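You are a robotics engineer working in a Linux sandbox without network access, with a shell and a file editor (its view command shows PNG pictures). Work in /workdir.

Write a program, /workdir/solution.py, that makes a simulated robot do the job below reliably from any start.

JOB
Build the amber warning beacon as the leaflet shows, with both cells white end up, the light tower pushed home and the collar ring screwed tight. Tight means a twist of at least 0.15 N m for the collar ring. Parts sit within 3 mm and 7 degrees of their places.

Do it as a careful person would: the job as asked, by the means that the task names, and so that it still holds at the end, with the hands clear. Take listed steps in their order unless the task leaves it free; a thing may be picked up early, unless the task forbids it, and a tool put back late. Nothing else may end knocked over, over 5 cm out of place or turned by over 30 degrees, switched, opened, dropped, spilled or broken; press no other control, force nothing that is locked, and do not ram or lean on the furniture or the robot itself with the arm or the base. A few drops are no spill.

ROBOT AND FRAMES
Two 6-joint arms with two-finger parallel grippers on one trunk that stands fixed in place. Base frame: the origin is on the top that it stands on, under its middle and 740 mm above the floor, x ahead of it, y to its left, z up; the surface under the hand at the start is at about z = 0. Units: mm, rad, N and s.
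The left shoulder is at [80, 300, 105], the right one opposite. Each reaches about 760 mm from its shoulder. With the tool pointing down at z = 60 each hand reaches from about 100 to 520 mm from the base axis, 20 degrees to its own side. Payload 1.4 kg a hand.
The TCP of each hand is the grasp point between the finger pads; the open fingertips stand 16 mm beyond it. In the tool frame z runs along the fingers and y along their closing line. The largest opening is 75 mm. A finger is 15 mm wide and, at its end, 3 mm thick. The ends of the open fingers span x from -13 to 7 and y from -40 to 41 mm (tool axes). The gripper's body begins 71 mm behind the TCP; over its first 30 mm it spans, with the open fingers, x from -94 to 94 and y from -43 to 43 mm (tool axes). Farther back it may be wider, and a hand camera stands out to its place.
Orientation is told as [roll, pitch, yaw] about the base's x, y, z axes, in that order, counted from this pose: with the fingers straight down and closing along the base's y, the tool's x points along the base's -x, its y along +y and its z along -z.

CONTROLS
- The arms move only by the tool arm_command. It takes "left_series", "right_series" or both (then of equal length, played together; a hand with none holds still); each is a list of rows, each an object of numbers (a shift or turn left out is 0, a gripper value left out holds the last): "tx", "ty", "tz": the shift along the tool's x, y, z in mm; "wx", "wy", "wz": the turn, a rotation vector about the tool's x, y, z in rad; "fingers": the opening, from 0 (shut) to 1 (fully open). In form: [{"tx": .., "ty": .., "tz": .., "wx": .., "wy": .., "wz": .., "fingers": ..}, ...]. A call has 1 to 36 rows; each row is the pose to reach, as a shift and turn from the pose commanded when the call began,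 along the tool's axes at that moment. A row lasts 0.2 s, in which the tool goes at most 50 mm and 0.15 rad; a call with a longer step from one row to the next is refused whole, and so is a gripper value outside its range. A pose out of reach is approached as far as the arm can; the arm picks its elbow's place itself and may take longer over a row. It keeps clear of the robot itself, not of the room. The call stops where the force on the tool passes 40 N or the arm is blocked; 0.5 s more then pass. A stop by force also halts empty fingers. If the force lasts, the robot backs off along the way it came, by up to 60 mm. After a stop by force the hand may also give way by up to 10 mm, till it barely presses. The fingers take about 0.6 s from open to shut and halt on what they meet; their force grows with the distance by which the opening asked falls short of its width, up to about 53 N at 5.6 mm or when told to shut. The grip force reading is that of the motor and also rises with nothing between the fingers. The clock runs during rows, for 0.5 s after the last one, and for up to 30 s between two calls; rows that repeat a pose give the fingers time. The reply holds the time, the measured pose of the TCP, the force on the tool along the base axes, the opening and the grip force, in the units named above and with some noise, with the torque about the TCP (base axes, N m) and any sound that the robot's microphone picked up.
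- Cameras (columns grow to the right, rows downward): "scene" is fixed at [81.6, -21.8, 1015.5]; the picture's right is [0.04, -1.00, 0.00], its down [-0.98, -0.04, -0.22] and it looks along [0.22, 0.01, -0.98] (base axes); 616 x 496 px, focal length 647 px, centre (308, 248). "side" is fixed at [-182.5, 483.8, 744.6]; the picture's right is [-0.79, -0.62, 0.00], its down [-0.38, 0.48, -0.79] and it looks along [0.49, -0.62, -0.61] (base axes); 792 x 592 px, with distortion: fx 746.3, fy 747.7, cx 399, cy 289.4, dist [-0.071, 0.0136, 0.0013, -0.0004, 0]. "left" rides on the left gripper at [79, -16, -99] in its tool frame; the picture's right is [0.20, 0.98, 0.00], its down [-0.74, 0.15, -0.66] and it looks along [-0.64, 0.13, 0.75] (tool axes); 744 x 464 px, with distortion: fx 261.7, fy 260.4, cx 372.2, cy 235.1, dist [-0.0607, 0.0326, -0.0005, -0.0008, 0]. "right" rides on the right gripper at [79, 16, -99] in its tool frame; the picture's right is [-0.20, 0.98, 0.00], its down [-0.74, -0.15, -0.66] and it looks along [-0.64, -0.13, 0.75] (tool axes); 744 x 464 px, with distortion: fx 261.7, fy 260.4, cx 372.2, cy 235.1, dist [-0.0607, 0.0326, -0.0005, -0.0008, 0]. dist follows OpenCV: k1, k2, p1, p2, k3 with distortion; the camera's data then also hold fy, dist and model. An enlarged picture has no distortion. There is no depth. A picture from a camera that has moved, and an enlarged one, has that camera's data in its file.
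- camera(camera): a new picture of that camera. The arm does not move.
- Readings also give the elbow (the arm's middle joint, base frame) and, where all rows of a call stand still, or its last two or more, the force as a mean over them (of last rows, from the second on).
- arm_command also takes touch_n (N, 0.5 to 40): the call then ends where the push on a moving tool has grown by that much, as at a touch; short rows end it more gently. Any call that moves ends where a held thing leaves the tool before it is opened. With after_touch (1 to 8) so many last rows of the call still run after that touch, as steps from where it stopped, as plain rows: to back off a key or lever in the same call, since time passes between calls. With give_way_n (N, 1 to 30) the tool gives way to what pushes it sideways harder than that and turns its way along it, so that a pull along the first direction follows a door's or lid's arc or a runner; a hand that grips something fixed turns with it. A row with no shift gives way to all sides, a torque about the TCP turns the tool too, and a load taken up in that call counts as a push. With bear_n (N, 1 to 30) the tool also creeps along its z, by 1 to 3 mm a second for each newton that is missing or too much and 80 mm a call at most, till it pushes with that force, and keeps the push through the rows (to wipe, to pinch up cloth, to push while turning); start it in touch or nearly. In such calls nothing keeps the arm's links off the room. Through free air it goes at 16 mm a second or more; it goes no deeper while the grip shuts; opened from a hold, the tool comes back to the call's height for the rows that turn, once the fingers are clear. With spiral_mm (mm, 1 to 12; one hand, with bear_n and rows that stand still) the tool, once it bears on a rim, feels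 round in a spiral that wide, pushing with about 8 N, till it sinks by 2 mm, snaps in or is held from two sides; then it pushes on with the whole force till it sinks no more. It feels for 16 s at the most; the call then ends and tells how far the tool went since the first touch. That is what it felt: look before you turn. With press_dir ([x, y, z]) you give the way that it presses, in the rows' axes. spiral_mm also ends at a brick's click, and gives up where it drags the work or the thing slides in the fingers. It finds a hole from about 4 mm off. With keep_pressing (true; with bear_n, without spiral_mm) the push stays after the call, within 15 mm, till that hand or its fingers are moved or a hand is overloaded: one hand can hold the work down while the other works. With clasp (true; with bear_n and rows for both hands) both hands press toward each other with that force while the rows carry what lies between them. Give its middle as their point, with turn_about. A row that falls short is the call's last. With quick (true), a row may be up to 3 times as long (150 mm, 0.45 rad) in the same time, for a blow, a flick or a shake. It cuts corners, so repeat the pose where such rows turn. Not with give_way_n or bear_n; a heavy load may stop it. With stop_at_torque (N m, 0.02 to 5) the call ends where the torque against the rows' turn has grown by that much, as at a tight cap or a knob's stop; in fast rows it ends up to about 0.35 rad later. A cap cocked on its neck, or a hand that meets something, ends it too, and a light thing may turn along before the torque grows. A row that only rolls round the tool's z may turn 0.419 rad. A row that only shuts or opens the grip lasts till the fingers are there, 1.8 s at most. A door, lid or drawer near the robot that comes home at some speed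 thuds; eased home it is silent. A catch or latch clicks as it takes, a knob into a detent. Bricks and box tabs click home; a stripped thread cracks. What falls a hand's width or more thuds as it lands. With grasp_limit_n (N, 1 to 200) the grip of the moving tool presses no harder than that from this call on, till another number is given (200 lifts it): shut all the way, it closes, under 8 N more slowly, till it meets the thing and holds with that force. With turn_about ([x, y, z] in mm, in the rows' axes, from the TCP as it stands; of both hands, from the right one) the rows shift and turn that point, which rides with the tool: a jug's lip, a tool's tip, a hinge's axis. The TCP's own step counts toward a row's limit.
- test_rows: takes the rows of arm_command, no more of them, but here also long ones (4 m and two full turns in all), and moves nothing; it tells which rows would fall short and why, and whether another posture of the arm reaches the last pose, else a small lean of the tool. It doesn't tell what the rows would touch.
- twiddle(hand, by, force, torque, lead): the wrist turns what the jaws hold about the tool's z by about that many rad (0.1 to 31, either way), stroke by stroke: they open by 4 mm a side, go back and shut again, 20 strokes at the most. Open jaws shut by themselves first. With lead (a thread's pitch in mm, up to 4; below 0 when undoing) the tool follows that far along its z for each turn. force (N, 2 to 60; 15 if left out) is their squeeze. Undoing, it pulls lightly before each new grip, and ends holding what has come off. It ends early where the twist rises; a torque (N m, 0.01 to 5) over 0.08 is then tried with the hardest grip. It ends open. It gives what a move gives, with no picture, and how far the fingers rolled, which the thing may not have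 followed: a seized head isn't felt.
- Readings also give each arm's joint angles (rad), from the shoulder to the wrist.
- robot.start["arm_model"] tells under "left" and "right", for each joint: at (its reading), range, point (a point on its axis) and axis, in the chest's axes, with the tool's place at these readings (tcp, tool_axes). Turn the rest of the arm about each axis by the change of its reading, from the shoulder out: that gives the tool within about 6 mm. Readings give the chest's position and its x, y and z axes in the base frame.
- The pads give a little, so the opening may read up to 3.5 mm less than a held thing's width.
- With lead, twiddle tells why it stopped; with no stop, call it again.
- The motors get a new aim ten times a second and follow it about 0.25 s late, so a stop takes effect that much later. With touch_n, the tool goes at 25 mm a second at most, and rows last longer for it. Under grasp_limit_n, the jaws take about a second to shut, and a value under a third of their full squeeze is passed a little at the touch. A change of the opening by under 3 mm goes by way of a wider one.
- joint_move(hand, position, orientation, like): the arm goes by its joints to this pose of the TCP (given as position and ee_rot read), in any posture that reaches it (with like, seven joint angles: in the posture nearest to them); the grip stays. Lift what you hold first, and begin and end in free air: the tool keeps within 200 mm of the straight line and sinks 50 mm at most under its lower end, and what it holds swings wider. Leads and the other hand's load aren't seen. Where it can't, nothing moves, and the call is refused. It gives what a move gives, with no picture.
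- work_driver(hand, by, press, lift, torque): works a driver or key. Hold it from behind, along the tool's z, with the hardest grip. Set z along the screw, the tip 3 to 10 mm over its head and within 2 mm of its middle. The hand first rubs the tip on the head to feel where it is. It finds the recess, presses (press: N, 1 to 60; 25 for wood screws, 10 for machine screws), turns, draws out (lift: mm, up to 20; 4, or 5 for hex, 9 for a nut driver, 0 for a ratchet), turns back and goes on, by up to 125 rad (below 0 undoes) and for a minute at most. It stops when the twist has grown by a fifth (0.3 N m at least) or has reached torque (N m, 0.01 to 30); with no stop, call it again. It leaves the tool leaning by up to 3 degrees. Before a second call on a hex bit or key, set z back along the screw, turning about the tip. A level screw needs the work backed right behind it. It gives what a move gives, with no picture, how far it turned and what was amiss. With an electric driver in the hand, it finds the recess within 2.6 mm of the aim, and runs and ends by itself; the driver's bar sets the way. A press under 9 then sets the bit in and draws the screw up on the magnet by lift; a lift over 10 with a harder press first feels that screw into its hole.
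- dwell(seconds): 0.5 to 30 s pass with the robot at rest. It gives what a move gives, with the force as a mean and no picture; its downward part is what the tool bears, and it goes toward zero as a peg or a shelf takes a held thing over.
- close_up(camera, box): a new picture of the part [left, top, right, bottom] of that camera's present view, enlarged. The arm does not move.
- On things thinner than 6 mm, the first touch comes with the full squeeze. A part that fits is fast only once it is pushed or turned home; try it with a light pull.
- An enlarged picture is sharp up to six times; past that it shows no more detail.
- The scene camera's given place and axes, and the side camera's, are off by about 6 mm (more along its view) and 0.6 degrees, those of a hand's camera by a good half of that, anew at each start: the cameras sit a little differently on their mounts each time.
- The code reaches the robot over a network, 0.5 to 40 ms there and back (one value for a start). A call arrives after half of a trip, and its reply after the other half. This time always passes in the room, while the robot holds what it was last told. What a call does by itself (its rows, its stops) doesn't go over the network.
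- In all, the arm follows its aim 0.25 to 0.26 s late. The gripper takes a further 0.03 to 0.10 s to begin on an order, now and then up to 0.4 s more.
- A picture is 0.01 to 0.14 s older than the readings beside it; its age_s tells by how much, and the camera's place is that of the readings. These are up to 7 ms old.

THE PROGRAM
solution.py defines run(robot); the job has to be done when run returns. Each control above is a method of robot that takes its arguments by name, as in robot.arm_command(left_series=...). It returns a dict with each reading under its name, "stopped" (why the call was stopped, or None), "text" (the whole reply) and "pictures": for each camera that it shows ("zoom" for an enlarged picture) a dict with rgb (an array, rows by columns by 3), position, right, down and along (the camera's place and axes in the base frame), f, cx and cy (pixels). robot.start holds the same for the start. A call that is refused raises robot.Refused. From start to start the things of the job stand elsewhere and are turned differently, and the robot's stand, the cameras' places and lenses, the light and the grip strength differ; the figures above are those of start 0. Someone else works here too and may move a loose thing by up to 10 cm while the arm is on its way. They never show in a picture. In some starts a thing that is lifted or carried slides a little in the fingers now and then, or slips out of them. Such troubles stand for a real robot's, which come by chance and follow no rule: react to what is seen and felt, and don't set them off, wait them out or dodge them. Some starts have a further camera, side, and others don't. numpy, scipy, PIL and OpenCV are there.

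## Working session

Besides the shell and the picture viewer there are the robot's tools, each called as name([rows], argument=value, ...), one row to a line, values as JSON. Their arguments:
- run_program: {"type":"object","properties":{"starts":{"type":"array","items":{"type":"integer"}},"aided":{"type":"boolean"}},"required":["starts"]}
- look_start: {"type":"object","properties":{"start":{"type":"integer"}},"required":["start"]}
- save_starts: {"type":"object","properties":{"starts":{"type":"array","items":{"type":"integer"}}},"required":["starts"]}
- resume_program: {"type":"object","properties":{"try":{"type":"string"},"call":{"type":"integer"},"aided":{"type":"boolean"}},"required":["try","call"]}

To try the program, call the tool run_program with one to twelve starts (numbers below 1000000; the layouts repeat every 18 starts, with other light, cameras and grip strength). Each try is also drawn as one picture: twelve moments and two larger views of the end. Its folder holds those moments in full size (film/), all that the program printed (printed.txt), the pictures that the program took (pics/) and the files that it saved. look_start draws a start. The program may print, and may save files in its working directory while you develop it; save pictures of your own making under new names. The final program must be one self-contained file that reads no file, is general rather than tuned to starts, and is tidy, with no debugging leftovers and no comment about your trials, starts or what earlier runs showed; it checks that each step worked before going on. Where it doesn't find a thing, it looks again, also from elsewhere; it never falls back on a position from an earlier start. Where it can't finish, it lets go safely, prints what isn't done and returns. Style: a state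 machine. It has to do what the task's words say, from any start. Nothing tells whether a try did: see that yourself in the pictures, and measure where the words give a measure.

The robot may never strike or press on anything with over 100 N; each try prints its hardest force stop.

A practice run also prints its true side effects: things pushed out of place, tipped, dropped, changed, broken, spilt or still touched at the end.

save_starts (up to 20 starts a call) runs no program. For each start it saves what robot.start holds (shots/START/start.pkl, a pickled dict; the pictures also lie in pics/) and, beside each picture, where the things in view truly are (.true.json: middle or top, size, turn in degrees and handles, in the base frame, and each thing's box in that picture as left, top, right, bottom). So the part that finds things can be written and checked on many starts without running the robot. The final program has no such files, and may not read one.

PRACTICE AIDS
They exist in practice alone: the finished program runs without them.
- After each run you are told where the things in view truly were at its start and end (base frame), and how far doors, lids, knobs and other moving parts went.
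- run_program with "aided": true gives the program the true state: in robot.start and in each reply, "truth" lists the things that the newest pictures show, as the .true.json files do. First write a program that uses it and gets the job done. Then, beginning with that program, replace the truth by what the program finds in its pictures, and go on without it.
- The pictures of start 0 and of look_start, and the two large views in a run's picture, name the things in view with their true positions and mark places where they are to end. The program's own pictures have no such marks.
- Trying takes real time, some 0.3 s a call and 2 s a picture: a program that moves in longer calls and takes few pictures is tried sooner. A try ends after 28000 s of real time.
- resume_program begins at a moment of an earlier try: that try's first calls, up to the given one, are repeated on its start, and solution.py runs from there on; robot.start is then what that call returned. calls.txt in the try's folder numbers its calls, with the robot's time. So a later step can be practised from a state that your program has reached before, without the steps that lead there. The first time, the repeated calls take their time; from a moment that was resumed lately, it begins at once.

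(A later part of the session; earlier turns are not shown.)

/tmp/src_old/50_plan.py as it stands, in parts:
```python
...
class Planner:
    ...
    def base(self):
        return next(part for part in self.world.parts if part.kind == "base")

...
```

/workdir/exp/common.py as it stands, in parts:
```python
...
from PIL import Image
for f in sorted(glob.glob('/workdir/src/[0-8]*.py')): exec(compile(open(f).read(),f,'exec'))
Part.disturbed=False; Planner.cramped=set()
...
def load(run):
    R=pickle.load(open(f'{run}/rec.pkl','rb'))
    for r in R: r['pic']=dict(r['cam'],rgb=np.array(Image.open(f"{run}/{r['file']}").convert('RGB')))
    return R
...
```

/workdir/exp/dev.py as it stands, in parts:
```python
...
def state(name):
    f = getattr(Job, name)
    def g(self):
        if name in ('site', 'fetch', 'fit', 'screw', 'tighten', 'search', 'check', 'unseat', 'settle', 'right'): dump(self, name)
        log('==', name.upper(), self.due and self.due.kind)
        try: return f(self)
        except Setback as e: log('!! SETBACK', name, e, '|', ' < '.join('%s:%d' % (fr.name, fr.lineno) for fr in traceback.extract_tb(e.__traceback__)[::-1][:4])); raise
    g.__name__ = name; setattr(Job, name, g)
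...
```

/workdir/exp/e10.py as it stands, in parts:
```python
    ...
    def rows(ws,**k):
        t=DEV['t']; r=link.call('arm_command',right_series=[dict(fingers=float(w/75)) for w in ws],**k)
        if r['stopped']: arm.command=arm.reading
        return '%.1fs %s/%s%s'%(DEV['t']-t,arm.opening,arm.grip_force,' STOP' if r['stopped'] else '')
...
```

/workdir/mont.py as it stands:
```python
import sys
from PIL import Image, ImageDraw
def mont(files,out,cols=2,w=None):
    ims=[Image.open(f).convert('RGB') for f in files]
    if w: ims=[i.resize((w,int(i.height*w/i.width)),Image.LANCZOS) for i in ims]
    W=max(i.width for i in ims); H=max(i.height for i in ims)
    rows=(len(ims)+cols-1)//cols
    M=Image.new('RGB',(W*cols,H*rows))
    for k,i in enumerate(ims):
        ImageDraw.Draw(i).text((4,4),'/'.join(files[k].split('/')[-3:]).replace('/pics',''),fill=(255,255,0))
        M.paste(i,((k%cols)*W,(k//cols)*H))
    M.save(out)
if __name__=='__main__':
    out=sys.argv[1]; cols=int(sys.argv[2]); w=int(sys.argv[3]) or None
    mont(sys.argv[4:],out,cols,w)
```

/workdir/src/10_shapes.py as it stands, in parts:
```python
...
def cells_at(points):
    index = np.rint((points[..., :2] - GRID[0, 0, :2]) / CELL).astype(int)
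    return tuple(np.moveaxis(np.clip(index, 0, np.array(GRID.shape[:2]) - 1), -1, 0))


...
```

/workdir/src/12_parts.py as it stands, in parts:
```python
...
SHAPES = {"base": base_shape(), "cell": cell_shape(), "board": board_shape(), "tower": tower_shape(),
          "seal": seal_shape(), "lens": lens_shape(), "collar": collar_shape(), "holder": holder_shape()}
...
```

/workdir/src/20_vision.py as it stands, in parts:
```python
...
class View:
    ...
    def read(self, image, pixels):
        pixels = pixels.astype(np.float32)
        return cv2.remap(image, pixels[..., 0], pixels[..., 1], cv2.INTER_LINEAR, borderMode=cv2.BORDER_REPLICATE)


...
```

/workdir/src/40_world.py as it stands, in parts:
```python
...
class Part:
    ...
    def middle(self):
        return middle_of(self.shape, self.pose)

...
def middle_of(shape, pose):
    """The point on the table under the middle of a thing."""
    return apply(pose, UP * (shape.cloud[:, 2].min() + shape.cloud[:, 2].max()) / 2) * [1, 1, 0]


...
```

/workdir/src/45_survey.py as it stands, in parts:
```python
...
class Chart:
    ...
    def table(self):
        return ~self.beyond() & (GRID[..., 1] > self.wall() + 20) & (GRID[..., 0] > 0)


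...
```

```bash
cd /workdir && cat src/70_job.py
```

```text
# ---------------------------------------------------------------- the job

EASY, PATIENCE, STAMINA, LEVEL = 2.8, 6, 30, 2.5 * DEG


class Job:
    """The state machine. Each state is a method that gives the next one; `decide` picks the step that is due."""

    def __init__(self, robot):
        self.hands = Hands(Link(robot))
        self.world, self.planner, self.base = self.hands.world, self.hands.planner, self.hands.base
        self.survey = Survey(self.hands.link, self.world)
        self.screwing = Screwing(self.hands, self.world.arms[0])
        self.sited = self.tight = False
        self.placed, self.setback, self.tries = None, None, 0
        self.visits, self.setbacks, self.stagings = (collections.Counter() for _ in range(3))

    def run(self):
        state = self.begin
        while state is not None:
            stage = len(self.waiting), state.__name__
            self.visits[stage] += 1
            if self.setbacks[stage] >= PATIENCE or (self.visits[stage] > STAMINA and state != self.decide):
                state = self.finish
            try:
                state = state()
            except Setback as setback:
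                print(f"{state.__name__}: {setback}")
                self.setback, state = setback, self.recover
                self.setbacks[stage] += 1

    @property
    def waiting(self):
        """The parts that are still to be fitted, in the leaflet's order."""
        return [part for part in self.world.parts if part.kind in SEAT_HEIGHTS and not part.fitted]

    @property
    def due(self):
        """The part whose turn it is. Of the two cells, one that lies comes first, as it needs the nearer well."""
        alike = [part for part in self.waiting if part.kind == self.waiting[0].kind]
        return min(alike, key=lambda part: (part.lost, part.parent is None, part.quarters != 1), default=None)

    @property
    def holding(self):
        return next((arm for arm in self.world.arms if arm.held), None)

    def begin(self):
        for arm in self.world.arms:
            arm.find_fingers()
        self.survey.locate()
        self.world.park()
        return self.decide

    def decide(self):
        due, arm = self.due, self.holding
        if arm and not self.base.lost:
            return self.fit if arm.held is due and self.tries < 2 and not self.base.rough else self.set_aside
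        if not arm and any(part.rough and not part.lost for part in self.world.parts):
            return self.measure
        if self.base.lost or (due and due.lost):
            return self.search
        if self.placed:
            return self.check
        if due is None:
            return self.finish if self.tight else self.screw
        if overturned(due):
            return self.right
        if not self.sited:
            return self.site
        return self.unseat if due.on_boss else self.fetch

    def search(self):
        self.survey.locate()
        for part in (self.base, self.due):
            if part and part.lost:
                self.survey.refuted.clear()
                raise Setback(f"the {part.kind} is nowhere to be seen")
        return self.decide

    def measure(self):
        """Looks from close by at one of the things that have only been seen from afar."""
        hand = self.world.arms[0].pose[:3, 3]
        part = min((part for part in self.world.parts if part.rough and not part.lost),
                   key=lambda part: (part is not self.base, norm(part.middle - hand)))
        try:
            self.hands.inspect(part)
        except Missing:
            self.survey.refuted.append((part.kind, part.middle))
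            raise
        if part.on_boss:
            self.survey.find_holder(part)
        self.sited &= part.kind != "cell" or not part.quarters
        return self.decide

    def site(self):
        """Sets the base where the hand can fit every part and turn the collar."""
        parts = [part for part in self.waiting if not part.lost and not overturned(part)]
        plan = None if self.world.part("tower").fitted else self.planner.site(parts)
        if plan is None or self.carry_out(plan, self.base):
            self.sited = True
        return self.decide

    def right(self):
        """Turns a part that has fallen over a step toward upright."""
        part = self.due
        part.disturbed, plan = True, self.planner.righting(part)
        if plan is None:
            return self.make_room
        self.carry_out(plan, part)
        return self.decide

    def unseat(self):
        """Moves the seal ring off its boss, to where it can be taken by its wall."""
        part = self.due
        plan = self.planner.unseating(part)
        if plan is None:
            return self.make_room
        if plan.arm.calibrated:
            self.hands.unseat(plan.arm, part, plan.grasp, plan.spot)
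        else:
            self.hands.calibrate(plan.arm, part)
        return self.decide

    def fetch(self):
        """Takes the part that is due; if it cannot go to its seat as it lies, it is laid down better first."""
        part = self.due
        cost, plan = self.planner.direct(part)
        if cost > EASY and (plan is None or self.stagings[part] < 1):
            plan = self.planner.staged(part) or plan
        if plan is None or self.stagings[part] > PATIENCE:
            return self.make_room
        if self.carry_out(plan, part) and plan.spot is not None:
            self.stagings[part] += 1
        return self.decide

    def make_room(self):
        """The part that is due cannot be taken. A loose part is moved out of its way; if there is none, the base is
        sited anew, and the hand makes do with less room."""
        clearing = self.planner.clearing(self.due)
        if clearing is None:
            self.sited = False
            self.planner.cramped.add(self.due)
            raise Setback(f"no way to take the {self.due.kind} to its place")
        neighbour, plan = clearing
        self.carry_out(plan, neighbour)
        return self.decide

    def carry_out(self, plan, part):
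        """Takes a part as planned, and lays it down if the plan says so. An arm is calibrated before its first use."""
        if not plan.arm.calibrated:
            self.hands.calibrate(plan.arm, part)
            return False
        self.tries = 0
        self.survey.refuted.clear()
        self.hands.pick(plan.arm, part, plan.grasp)
        if plan.spot is not None:
            self.hands.put_down(plan.arm, plan.spot)
        return True

    def set_aside(self):
        arm = self.holding
        self.sited &= arm.held is not self.base
        self.hands.put_down(arm, self.planner.aside(arm, arm.held))
        return self.decide

    def fit(self):
        hands, arm = self.hands, self.holding
        part = arm.held
        self.tries += 1
        cost, part.seat, release = self.planner.best_seat(arm, part, inverse(part.local), arm.opening, gap=0.4)
        if cost == np.inf:
            return self.set_aside
        hands.insert(arm, part, release)
        home = part.kind != "tower" or hands.link.snapped
        if part.kind == "collar":
            hands.set_on_thread(arm, part)
        hands.release(arm, HANDLING[part.kind].clear)
        part.ride(self.base, self.base.pose @ part.seat)
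        self.placed = part
        hands.withdraw(arm)
        return self.check if home and part.kind != "seal" else self.settle

    def settle(self):
        """Presses the tower home, or centres the seal ring so that it drops onto its shoulder."""
        self.tries += 1
        if self.placed.kind == "tower":
            self.hands.press_on(self.world.arms[0], self.placed, SNAP_FORCES)
        else:
            self.hands.centre_seal(self.world.arms[0])
        return self.check

    def check(self):
        """Looks whether the part that was put in sits in its place. If it does not, the tower and the seal ring are
        settled again; any other part is taken again as it is."""
        part = self.placed
        base, pose = self.hands.inspect(self.base, part)
        error = twist_to(base @ part.seat, pose)
        part.fitted = norm(error[:2]) < 2.8 and -4 < error[2] < 2.2 and norm(error[3:5]) < 7 * DEG
        may_settle = part.kind == "seal" or (part.kind == "tower" and norm(error[:2]) < 4)
        if may_settle and not part.fitted and self.tries < PATIENCE:
            return self.settle
        self.placed = None
        if not part.fitted:
            part.local = inverse(base) @ pose
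            raise Setback(f"the {part.kind} does not sit in its place")
        self.world.shunned.clear()
        self.tries = 0
        return self.level if part.kind == "seal" else self.decide

    def level(self):
        """The seal ring may have rocked the board on its posts in passing; a touch on the tower sets it level again."""
        tower = self.world.part("tower")
        base, pose = self.hands.inspect(self.base, tower)
        if tilt_of(inverse(base) @ pose) < LEVEL or self.tries == 2:
            return self.decide
        self.tries += 1
        self.hands.press_on(self.world.arms[0], tower, LEVEL_FORCES)
        return self.level

    def screw(self):
        if not self.screwing.run_down():
            if self.screwing.turned > 10 * np.pi:
                raise Setback("the collar does not take the thread")
            self.screwing.height()
            return self.decide
        if self.screwing.height() > COLLAR_HOME + 2.5:
            self.screwing.back_off()
            raise Setback("the collar binds before it is home")
        return self.tighten

    def tighten(self):
        twist = self.screwing.tighten()
        self.tight = twist > TIGHT and abs(self.screwing.height() - COLLAR_HOME) < 2.5
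        if twist > 2 * SNUG and not self.tight:
            raise Setback("the collar is not tight yet")
        return self.decide

    def recover(self):
        """Takes stock after a setback: what has left the hand, what has gone missing; then the hand is drawn clear."""
        arm, missing, self.setback = self.holding, getattr(self.setback, "part", None), None
        self.world.shunned += [(arm, arm.joints) for arm in self.world.arms]
        if arm and not self.hands.holds(arm):
            self.dropped(arm, arm.held)
        elif missing and not carried_by(missing, self.world.arms):
            self.miss(missing)
        for arm in self.world.arms:
            if arm.fell_short:
                arm.back_out()
            self.hands.withdraw(arm)
        return self.decide

    def dropped(self, arm, part):
        """A part has left the hand. It is looked for in its seat if it was over that, or else on the table below."""
        self.hands.release(arm, HANDLING[part.kind].width + 4 - arm.opening)
        part.disturbed = True
        if part.seat is not None and norm(part.middle - self.base.middle) < 20:
            part.ride(self.base, self.base.pose @ part.seat)
            self.placed = part
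        else:
            part.rest(posed(part.shape, POSTURES[part.kind][0], part.middle, yaw_of(part.pose)), ROUGH)
            self.sited &= part is not self.base

    def miss(self, part):
        """A part was not seen where it should be. First it is given a closer look, then it is searched for."""
        if part.fitted:
            part.fitted, self.placed = False, part
            return
        lost, part.disturbed = part.rough or part.parent is not None, part.disturbed or not part.rough
        part.rest(part.pose, ROUGH)
        part.lost = lost
        self.sited &= part is not self.base
        self.placed = None if part is self.placed else self.placed

    def finish(self):
        """Lays down what is still held, takes the hands away, and tells how the job stands."""
        for step in (self.set_aside, self.recover, self.set_aside, self.recover, self.retreat):
            try:
                if self.holding or step == self.retreat:
                    step()
            except Setback as setback:
                print(setback)
        undone = [f"fitting the {part.kind}" for part in self.waiting] + ["tightening the collar"] * (not self.tight)
        print("Not done: " + ", ".join(undone) if undone else "The beacon is built.")

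    def retreat(self):
        for arm in self.world.arms:
            self.hands.withdraw(arm)
        arm = self.world.arms[0]
        self.world.travel(arm, max((arm.lookout(*lookout) for lookout in LOOKOUTS),
                                   key=lambda q: self.world.room(arm, q, FULL_OPENING)))


def run(robot):
    Job(robot).run()
```

```bash
cd /workdir && cat > exp/ver.py <<'EOF'
import sys,glob,json,os,numpy as np,cv2
from PIL import Image
run=sys.argv[1]; bases=json.loads(sys.argv[2]); rows=[]
for s,b in bases.items():
    fs=sorted(glob.glob(f'runs/{run}_start{s}/pics/*_zoom.json'),key=lambda f:int(os.path.basename(f).split('_')[0]))
    c=[]
    for f in fs:
        d=json.load(open(f)); p=np.array([*b,60.])-d['position']; z=p@d['along']
        if z<60 or z>330: continue
        u=d['f']*(p@d['right'])/z+d['cx']; v=d['f']*(p@d['down'])/z+d['cy']
        if 150<u<600 and 60<v<400: c.append(f[:-5]+'.png')
    ims=[]
    for k in np.linspace(0.12,0.9,9):
        f=c[int(k*(len(c)-1))]; im=np.array(Image.open(f).convert('RGB')); im=(255*(im/255)**.7).astype(np.uint8)
        im=cv2.resize(im[:,100:644],(205,175),interpolation=cv2.INTER_AREA); cv2.putText(im,f"{s}:{os.path.basename(f)[:3]}",(2,12),0,.42,(255,255,0),1); ims.append(im)
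    rows.append(np.hstack(ims))
Image.fromarray(np.vstack(rows)).save('pics/m1.png')
EOF
python exp/ver.py 072 '{"242":[261,-250],"244":[203,-417],"249":[294,-282],"250":[252,-115],"251":[161,-82],"253":[296,-123],"254":[304,-329],"255":[324,-186],"256":[286,-391],"257":[315,-312]}'
```

```text
(no output)
```

View /workdir/pics/m1.png

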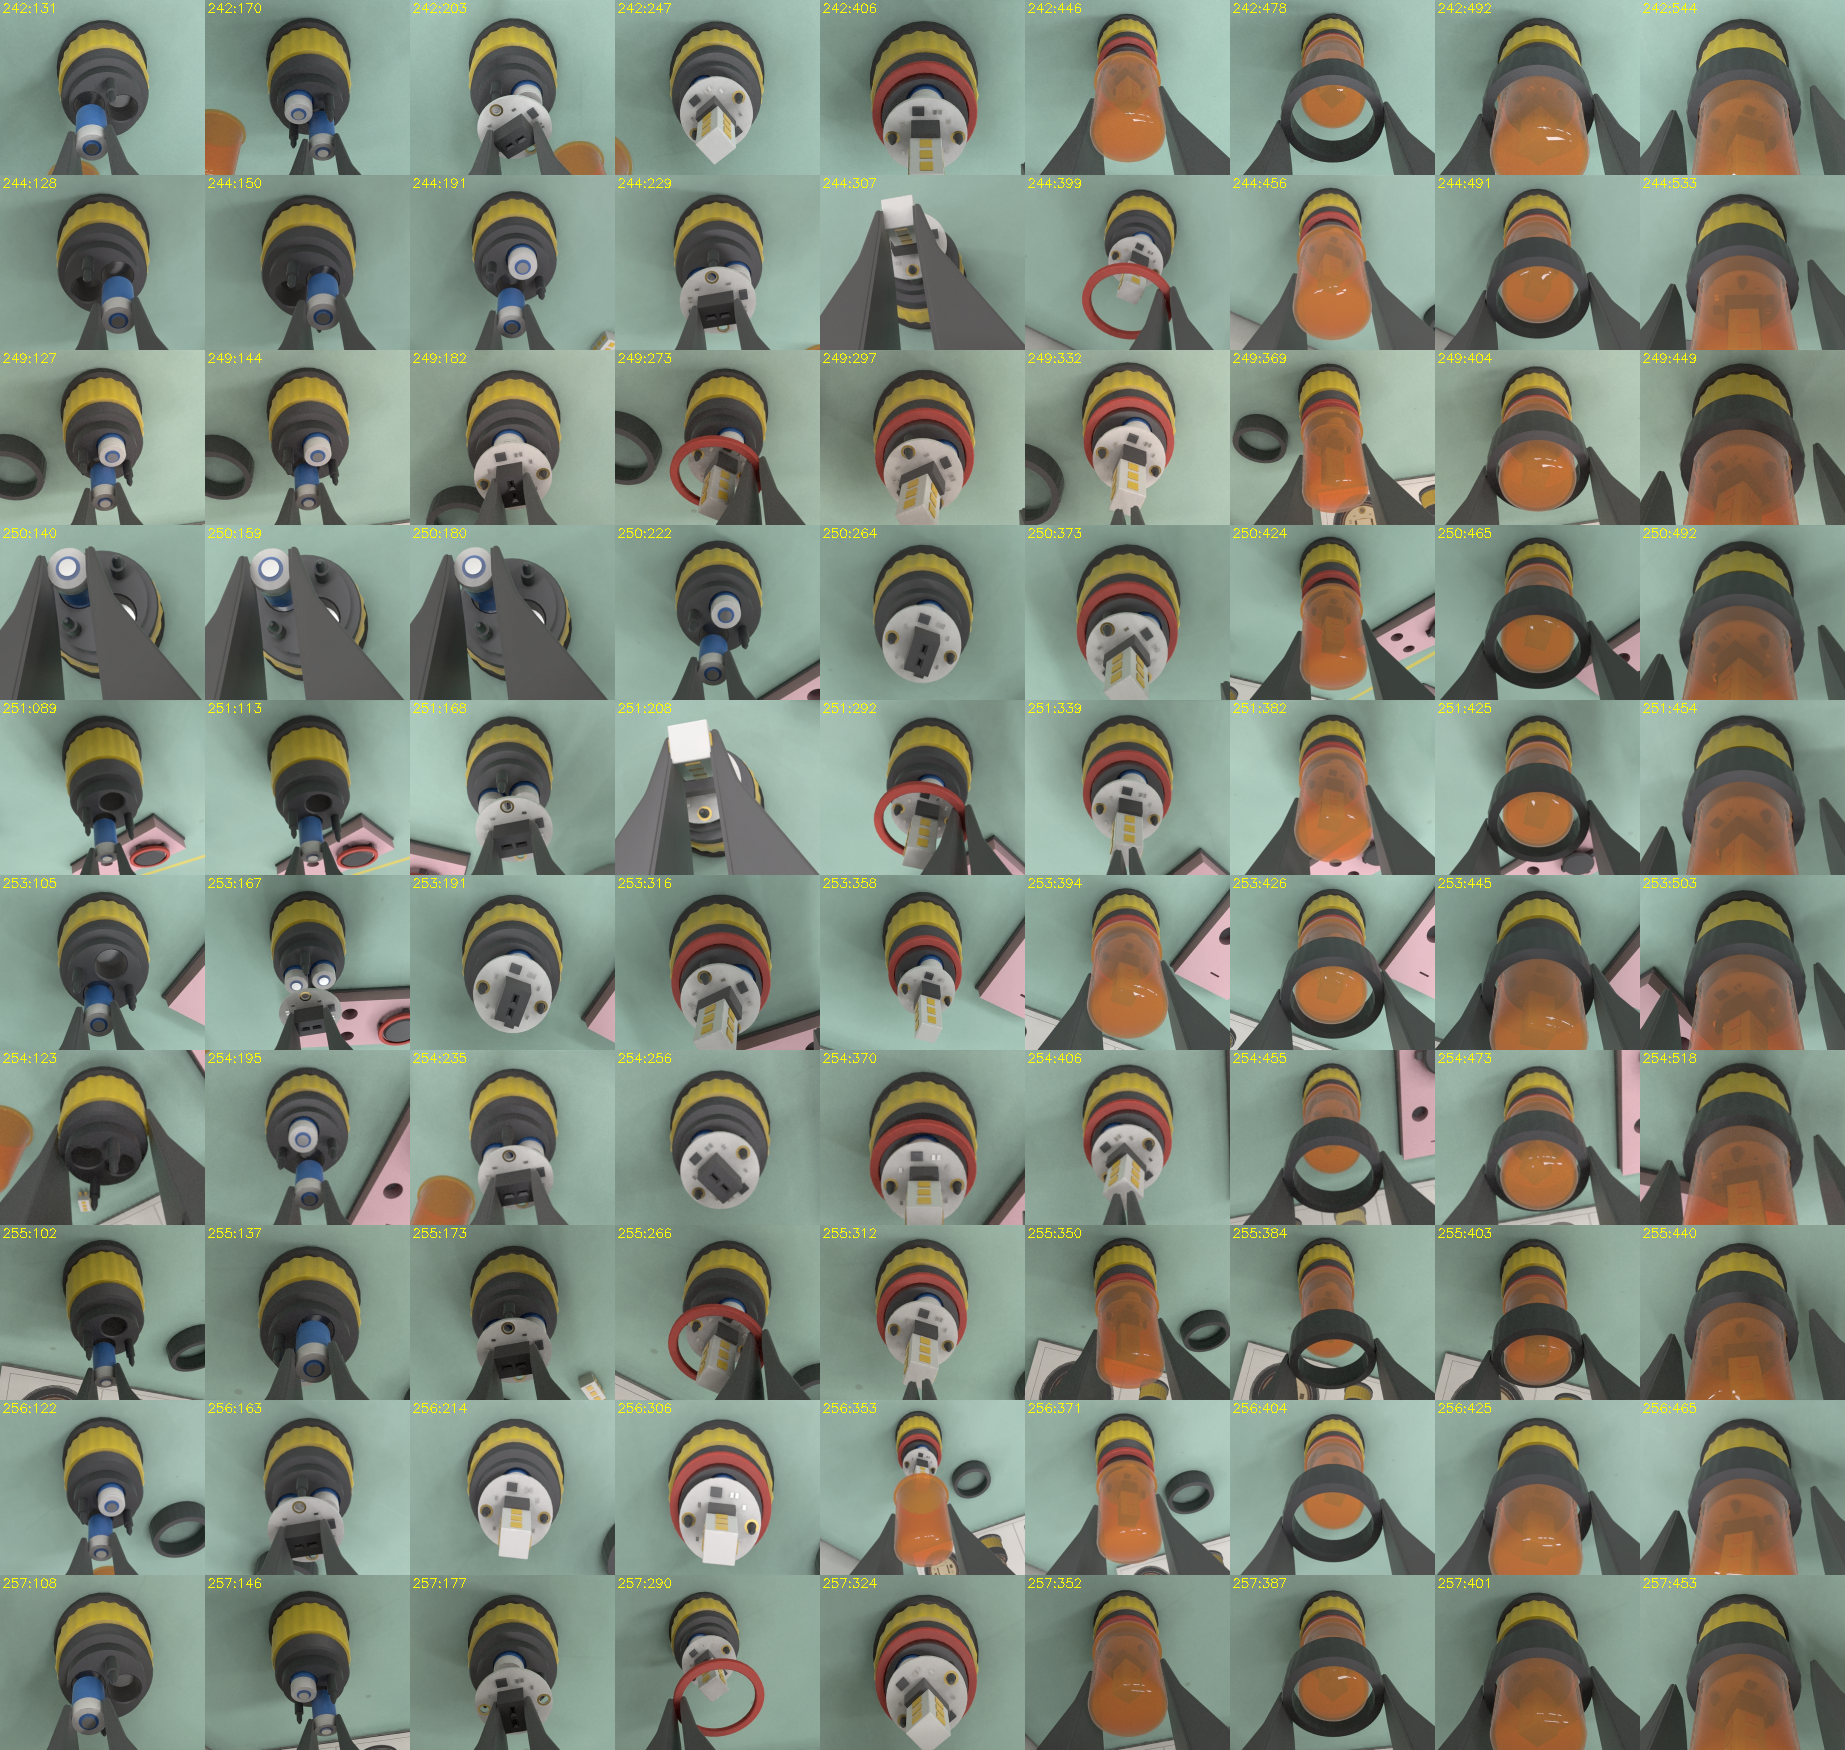

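```bash
cd /workdir && cat > exp/ver2.py <<'EOF'
import sys,glob,json,os,numpy as np,cv2
from PIL import Image
spans={"242":(171,202),"244":(192,228),"249":(145,181),"250":(223,256),"251":(114,167),"253":(125,166),"254":(196,234),"255":(138,172),"256":(123,162),"257":(147,176)}
bases={"242":[261,-250],"244":[203,-417],"249":[294,-282],"250":[252,-115],"251":[161,-82],"253":[296,-123],"254":[304,-329],"255":[324,-186],"256":[286,-391],"257":[315,-312]}
ims=[]
for s,(a,b) in spans.items():
    c=[]
    for f in sorted(glob.glob(f'runs/072_start{s}/pics/*_zoom.json')):
        n=int(os.path.basename(f).split('_')[0]); d=json.load(open(f)); p=np.array([*bases[s],60.])-d['position']; z=p@d['along']
        if a<=n<=b and 60<z<330 and 150<d['f']*(p@d['right'])/z+d['cx']<600 and 60<d['f']*(p@d['down'])/z+d['cy']<400: c.append(f[:-5]+'.png')
    for k in np.linspace(0.3,0.8,4):
        f=c[int(k*(len(c)-1))]; im=np.array(Image.open(f).convert('RGB')); im=(255*(im/255)**.7).astype(np.uint8)
        im=cv2.resize(im[:,130:614],(190,182),interpolation=cv2.INTER_AREA); cv2.putText(im,f"{s}:{os.path.basename(f)[:3]}",(2,12),0,.42,(255,255,0),1); ims.append(im)
Image.fromarray(np.vstack([np.hstack(ims[i:i+8]) for i in range(0,40,8)])).save('pics/m1.png')
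EOF
python exp/ver2.py; grep -n "TIGHT\b.*=\|AMPLE.*=" solution.py | head -4; grep -n "#" solution.py | grep -v "# -----"; grep -n -i "trial\|\brun [0-9]\|start [0-9]\|earlier\|layout\|practice" solution.py; cmp solution.py runs/072_start257/solution.py && echo same
```

```text
1005:TRAVEL_HEIGHTS, AMPLE_ROOM, SCANT_ROOM = (50, 85, 110, 135, 170), 20.0, 9.0
2251:SNUG, JAMMED, TIGHT, AMPLE = 0.09, 0.2, 0.24, 0.34
110:# What tells the two sides of an edge apart: weights on the logarithms of red, green and blue.
122:# From where an edge may count: ranges of the sine of the eye's elevation over it.
376:# The ways in which things are laid out, and the further ways in which they may come to rest once they are disturbed.
561:# Along a finger: z, the x of its slanting back edge, and its thickness. Its straight front edge is at x = 7.
566:# The robot keeps its hands out of this box over each foot plate.
568:# How far an arm may be off: six joint zeros, a shift and turn of its foot, a shift and turn of its tool.
1225:# Large things are sought first, so that less of the table is left to search for the small ones.
1485:# A part that has fallen over, by its kind and its quarter turns: where along its axis it is taken, its width there,
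1486:# and between which tilts, in degrees, it is let go so that it comes to rest nearer to upright.
same
```

View /workdir/pics/m1.png

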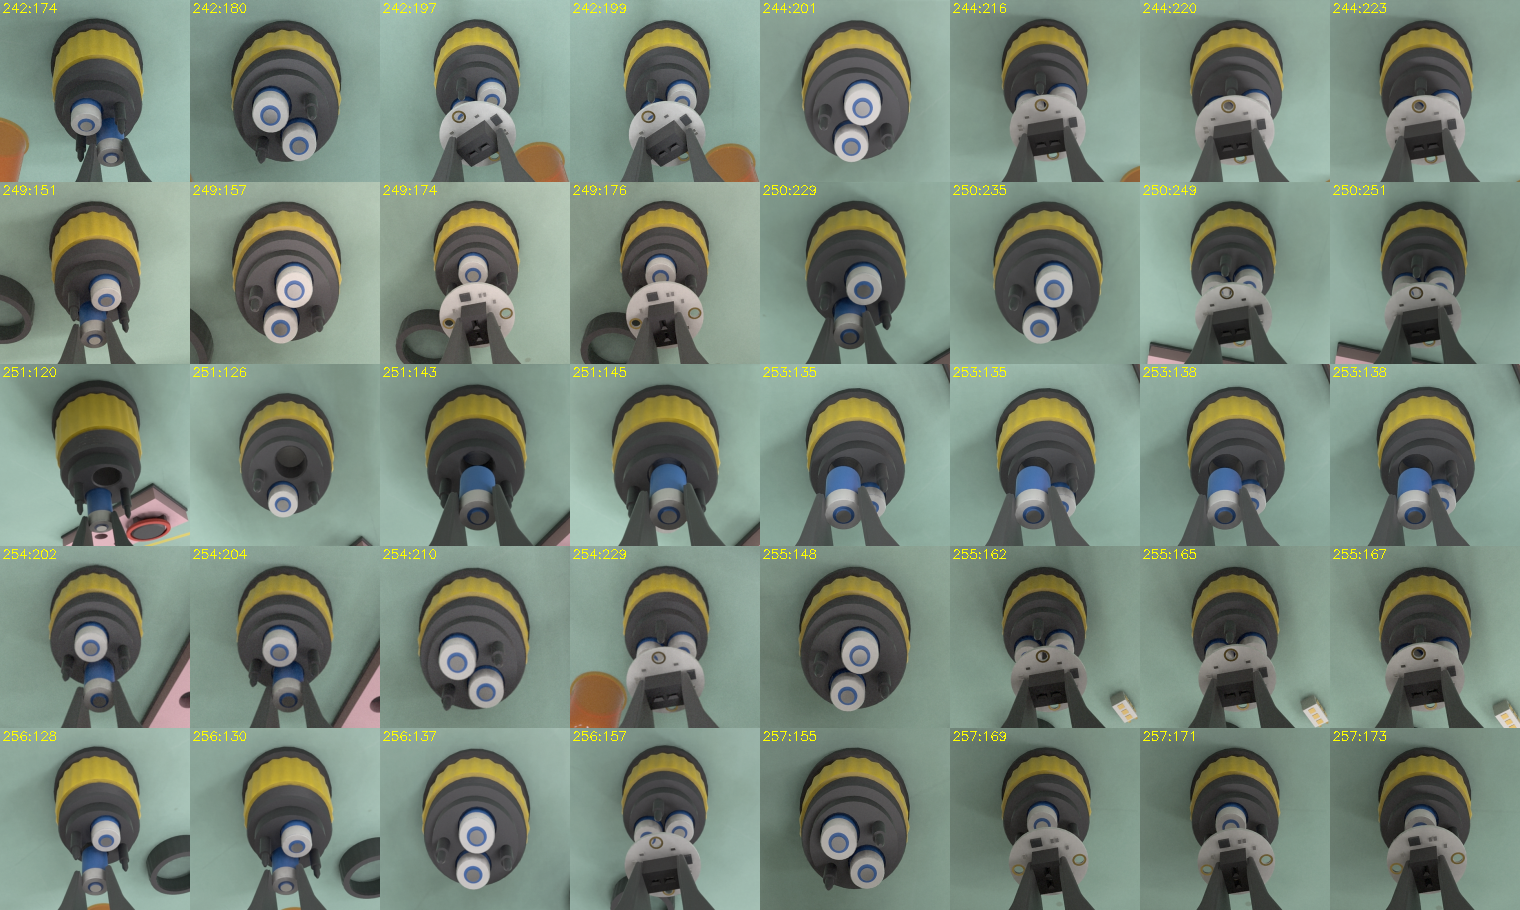

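```bash
cd /workdir && sed 's#/workdir/src/#/workdir/src_lying/#' exp/common.py > exp/common_l.py && head -30 runs/071_start239/log.txt | cut -c1-200; ls runs/071_start239 | head -30; ls runs/071_start239/pics | head -30; cat exp/r1.py; grep -n "^def search" -A34 src_lying/20_vision.py
```

```text
[99 0s] STATE 99 search
[99 0s] == SEARCH cell
[107 0s] scan scene cpu 28 found [] lost ['base']
[109 257s]    arm r 9  F [-0.4, 0.4, -0.3] T [0.02, 0.02, -0.01] w 74.9 0.0  
[116 257s] scan scene cpu 22 found [] lost ['base']
[118 283s]    arm r 10  F [1.0, 1.9, 1.0] T [-0.03, -0.03, 0.05] w 74.9 0.0  
[127 283s] scan scene cpu 32 found [] lost ['base']
[129 317s]    arm r 10  F [-1.1, -1.7, -1.6] T [0.04, 0.0, 0.01] w 74.9 0.1  
[135 317s] scan side cpu 23 found [] lost ['base']
[144 317s] scan right cpu 39 found [] lost ['base']
[145 372s]    arm r 10  F [0.7, -0.5, 0.0] T [-0.04, 0.04, 0.03] w 74.9 0.0  
[151 372s] scan side cpu 25 found [] lost ['base']
[156 372s] scan right cpu 18 found [] lost ['base']
[156 372s] !! SETBACK search the base is nowhere to be seen | search:2425 < g:2755
[156 372s] == RECOVER cell
[156 372s] STATE 156 search
[156 372s] == SEARCH cell
[165 372s] scan scene cpu 26 found [] lost ['base']
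[167 443s]    arm r 10  F [0.0, -1.0, 0.0] T [-0.02, 0.0, -0.04] w 74.9 0.1  
[174 443s] scan scene cpu 22 found [] lost ['base']
[176 467s]    arm r 10  F [-0.6, 1.2, -0.1] T [0.02, -0.02, 0.02] w 74.9 0.0  
[185 467s] scan scene cpu 21 found [] lost ['base']
[187 490s]    arm r 10  F [-0.7, -1.8, -1.7] T [-0.01, -0.02, -0.02] w 74.9 0.1  
[193 490s] scan side cpu 17 found [] lost ['base']
[202 490s] scan right cpu 26 found [] lost ['base']
[203 534s]    arm r 10  F [0.1, 0.5, 0.8] T [-0.02, 0.01, 0.02] w 74.9 0.0  
[209 534s] scan side cpu 15 found [] lost ['base']
[214 534s] scan right cpu 12 found [] lost ['base']
[214 534s] !! SETBACK search the base is nowhere to be seen | search:2425 < g:2755
[214 534s] == RECOVER cell
calls.txt
film
film.png
log.txt
my
pics
printed.txt
rec.pkl
solution.py
state_156.pkl
state_214.pkl
state_272.pkl
state_330.pkl
state_388.pkl
state_99.pkl
116_zoom.json
116_zoom.png
117_scene.json
117_scene.png
118_zoom.json
118_zoom.png
119_zoom.json
119_zoom.png
120_zoom.json
120_zoom.png
121_zoom.json
121_zoom.png
122_zoom.json
122_zoom.png
123_zoom.json
123_zoom.png
124_zoom.json
124_zoom.png
125_side.json
125_side.png
128_scene.json
128_scene.png
129_zoom.json
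129_zoom.png
130_zoom.json
130_zoom.png
131_zoom.json
131_zoom.png
132_zoom.json
132_zoom.png
RESUME='/workdir/runs/070_start239/state_99.pkl'
_undump=undump
def undump(p,l):
    J=_undump(p,l)
    for part in J.world.parts: part.shape=SHAPES[part.kind]
    return J
_fetch=Job.fetch
def fetch(self): return None
Job.fetch=fetch
132:def search(view, shape, pose, radius, grain=1.5):
133-    """Slides a shape over the picture, by up to `radius` mm on the level; gives the best few (score, pose)."""
134-    trace = Trace(view, shape, pose)
135-    if len(trace.chosen) < 8:
136-        return [(-1.0, pose)]
137-    centre = trace.points.mean(0)
138-    scale = view.scale(centre)
139-    gap = max(grain * scale * 0.8, 1.0)
140-    steps = np.arange(-np.ceil(radius / grain), np.ceil(radius / grain) + 1) * grain
141-    shifts = np.array([(x, y, 0) for x in steps for y in steps if np.hypot(x, y) <= radius + 1e-6])
142-    slides = view.project(centre + shifts) - view.project(centre)
143-    some = slice(None, None, max(1, len(trace.chosen) // 110))
144-    pixels, normals = trace.pixels[some] + slides[:, None], gap * trace.normals[some]
145-    contrast = view.read(view.logs, pixels + normals) - view.read(view.logs, pixels - normals)
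146-    scores = (np.tanh((contrast * CUE_WEIGHTS[trace.cues[some]]).sum(-1) / 0.5) * view.holds(pixels)).mean(1)
147-    peaks = []
148-    while len(peaks) < 3 and scores.max() > -1:
149-        best = shifts[scores.argmax()]
150-        peaks.append((float(scores.max()), shifted(pose, best)))
151-        scores[np.linalg.norm(shifts - best, axis=1) < 2.1 * grain] = -1
152-    return peaks
153-
154-
155-def find(view, shape, pose, doubt):
156-    """Searches for a shape as far from `pose` as the covariance `doubt` allows, and fits it."""
157-    radius = 3 * np.sqrt(max(doubt[0, 0], doubt[1, 1]))
158-    period = 2 * np.pi if quarters_of(pose) == 1 else shape.period
159-    counts = np.minimum([2, 2, 3] * np.sqrt(np.diag(doubt)[3:]), [0.5, 0.5, period / 2]) // TURN_STEP
160-    rolls, pitches, yaws = (np.arange(-count, count + 1) * TURN_STEP for count in counts)
161-    turns = {*itertools.product(rolls, pitches, [0.0]), *itertools.product([0.0], [0.0], yaws)}
162-    deeper = 0.08 * (pose[:3, 3] - view.eye)
163-    depths = 2 * np.sqrt(doubt[2, 2]) // norm(deeper)
164-    guesses = [nudged(pose, np.r_[k * deeper, turn]) for turn in sorted(turns) for k in np.arange(-depths, depths + 1)]
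165-    found = [peak for guess in guesses for peak in search(view, shape, guess, radius, np.clip(radius / 10, 0.8, 2.5))]
166-    guesses = [guess for _, guess in sorted(found, key=first, reverse=True)[:1 + int(min(radius / 4, 4))]] + [pose]
```

```bash
cd /workdir && cat > exp/ly.py <<'EOF'
exec(open('/workdir/exp/common_l.py').read())
J=state('runs/071_start239/state_156.pkl'); S=J.survey
print('disturbed',J.base.disturbed,'postures',len(J.base.postures),'refuted',S.refuted, 'last',ps(J.base.pose))
for p in J.world.parts: print(p.kind,p.lost,p.middle.round(),bool(p.mark))
T=S.chart.table()
for m,k,pose in sorted(S.finds,key=first,reverse=True)[:12]:
    pl=middle_of(SHAPES[k],pose); print(round(m,3),k,pl.round(),ps(pose),T[cells_at(pl)])
EOF
python exp/ly.py; python mont.py pics/m1.png 4 450 runs/071_start239/pics/117_scene.png runs/071_start239/pics/11[89]_zoom.png runs/071_start239/pics/12[0-4]_zoom.png
```

```text
disturbed True postures 2 refuted [] last [ 289.9 -223.8    0. ] yaw -132.2 tilt 0.0
base True [ 290. -224.    0.] True
cell False [350. 125.   0.] True
cell False [ 241. -207.    0.] True
board False [ 186. -329.    0.] True
tower False [ 295. -205.    0.] True
seal False [264. -78.   0.] True
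lens False [252.  47.   0.] True
collar False [159. -26.   0.] True
holder False [265. -78.   0.] True
```

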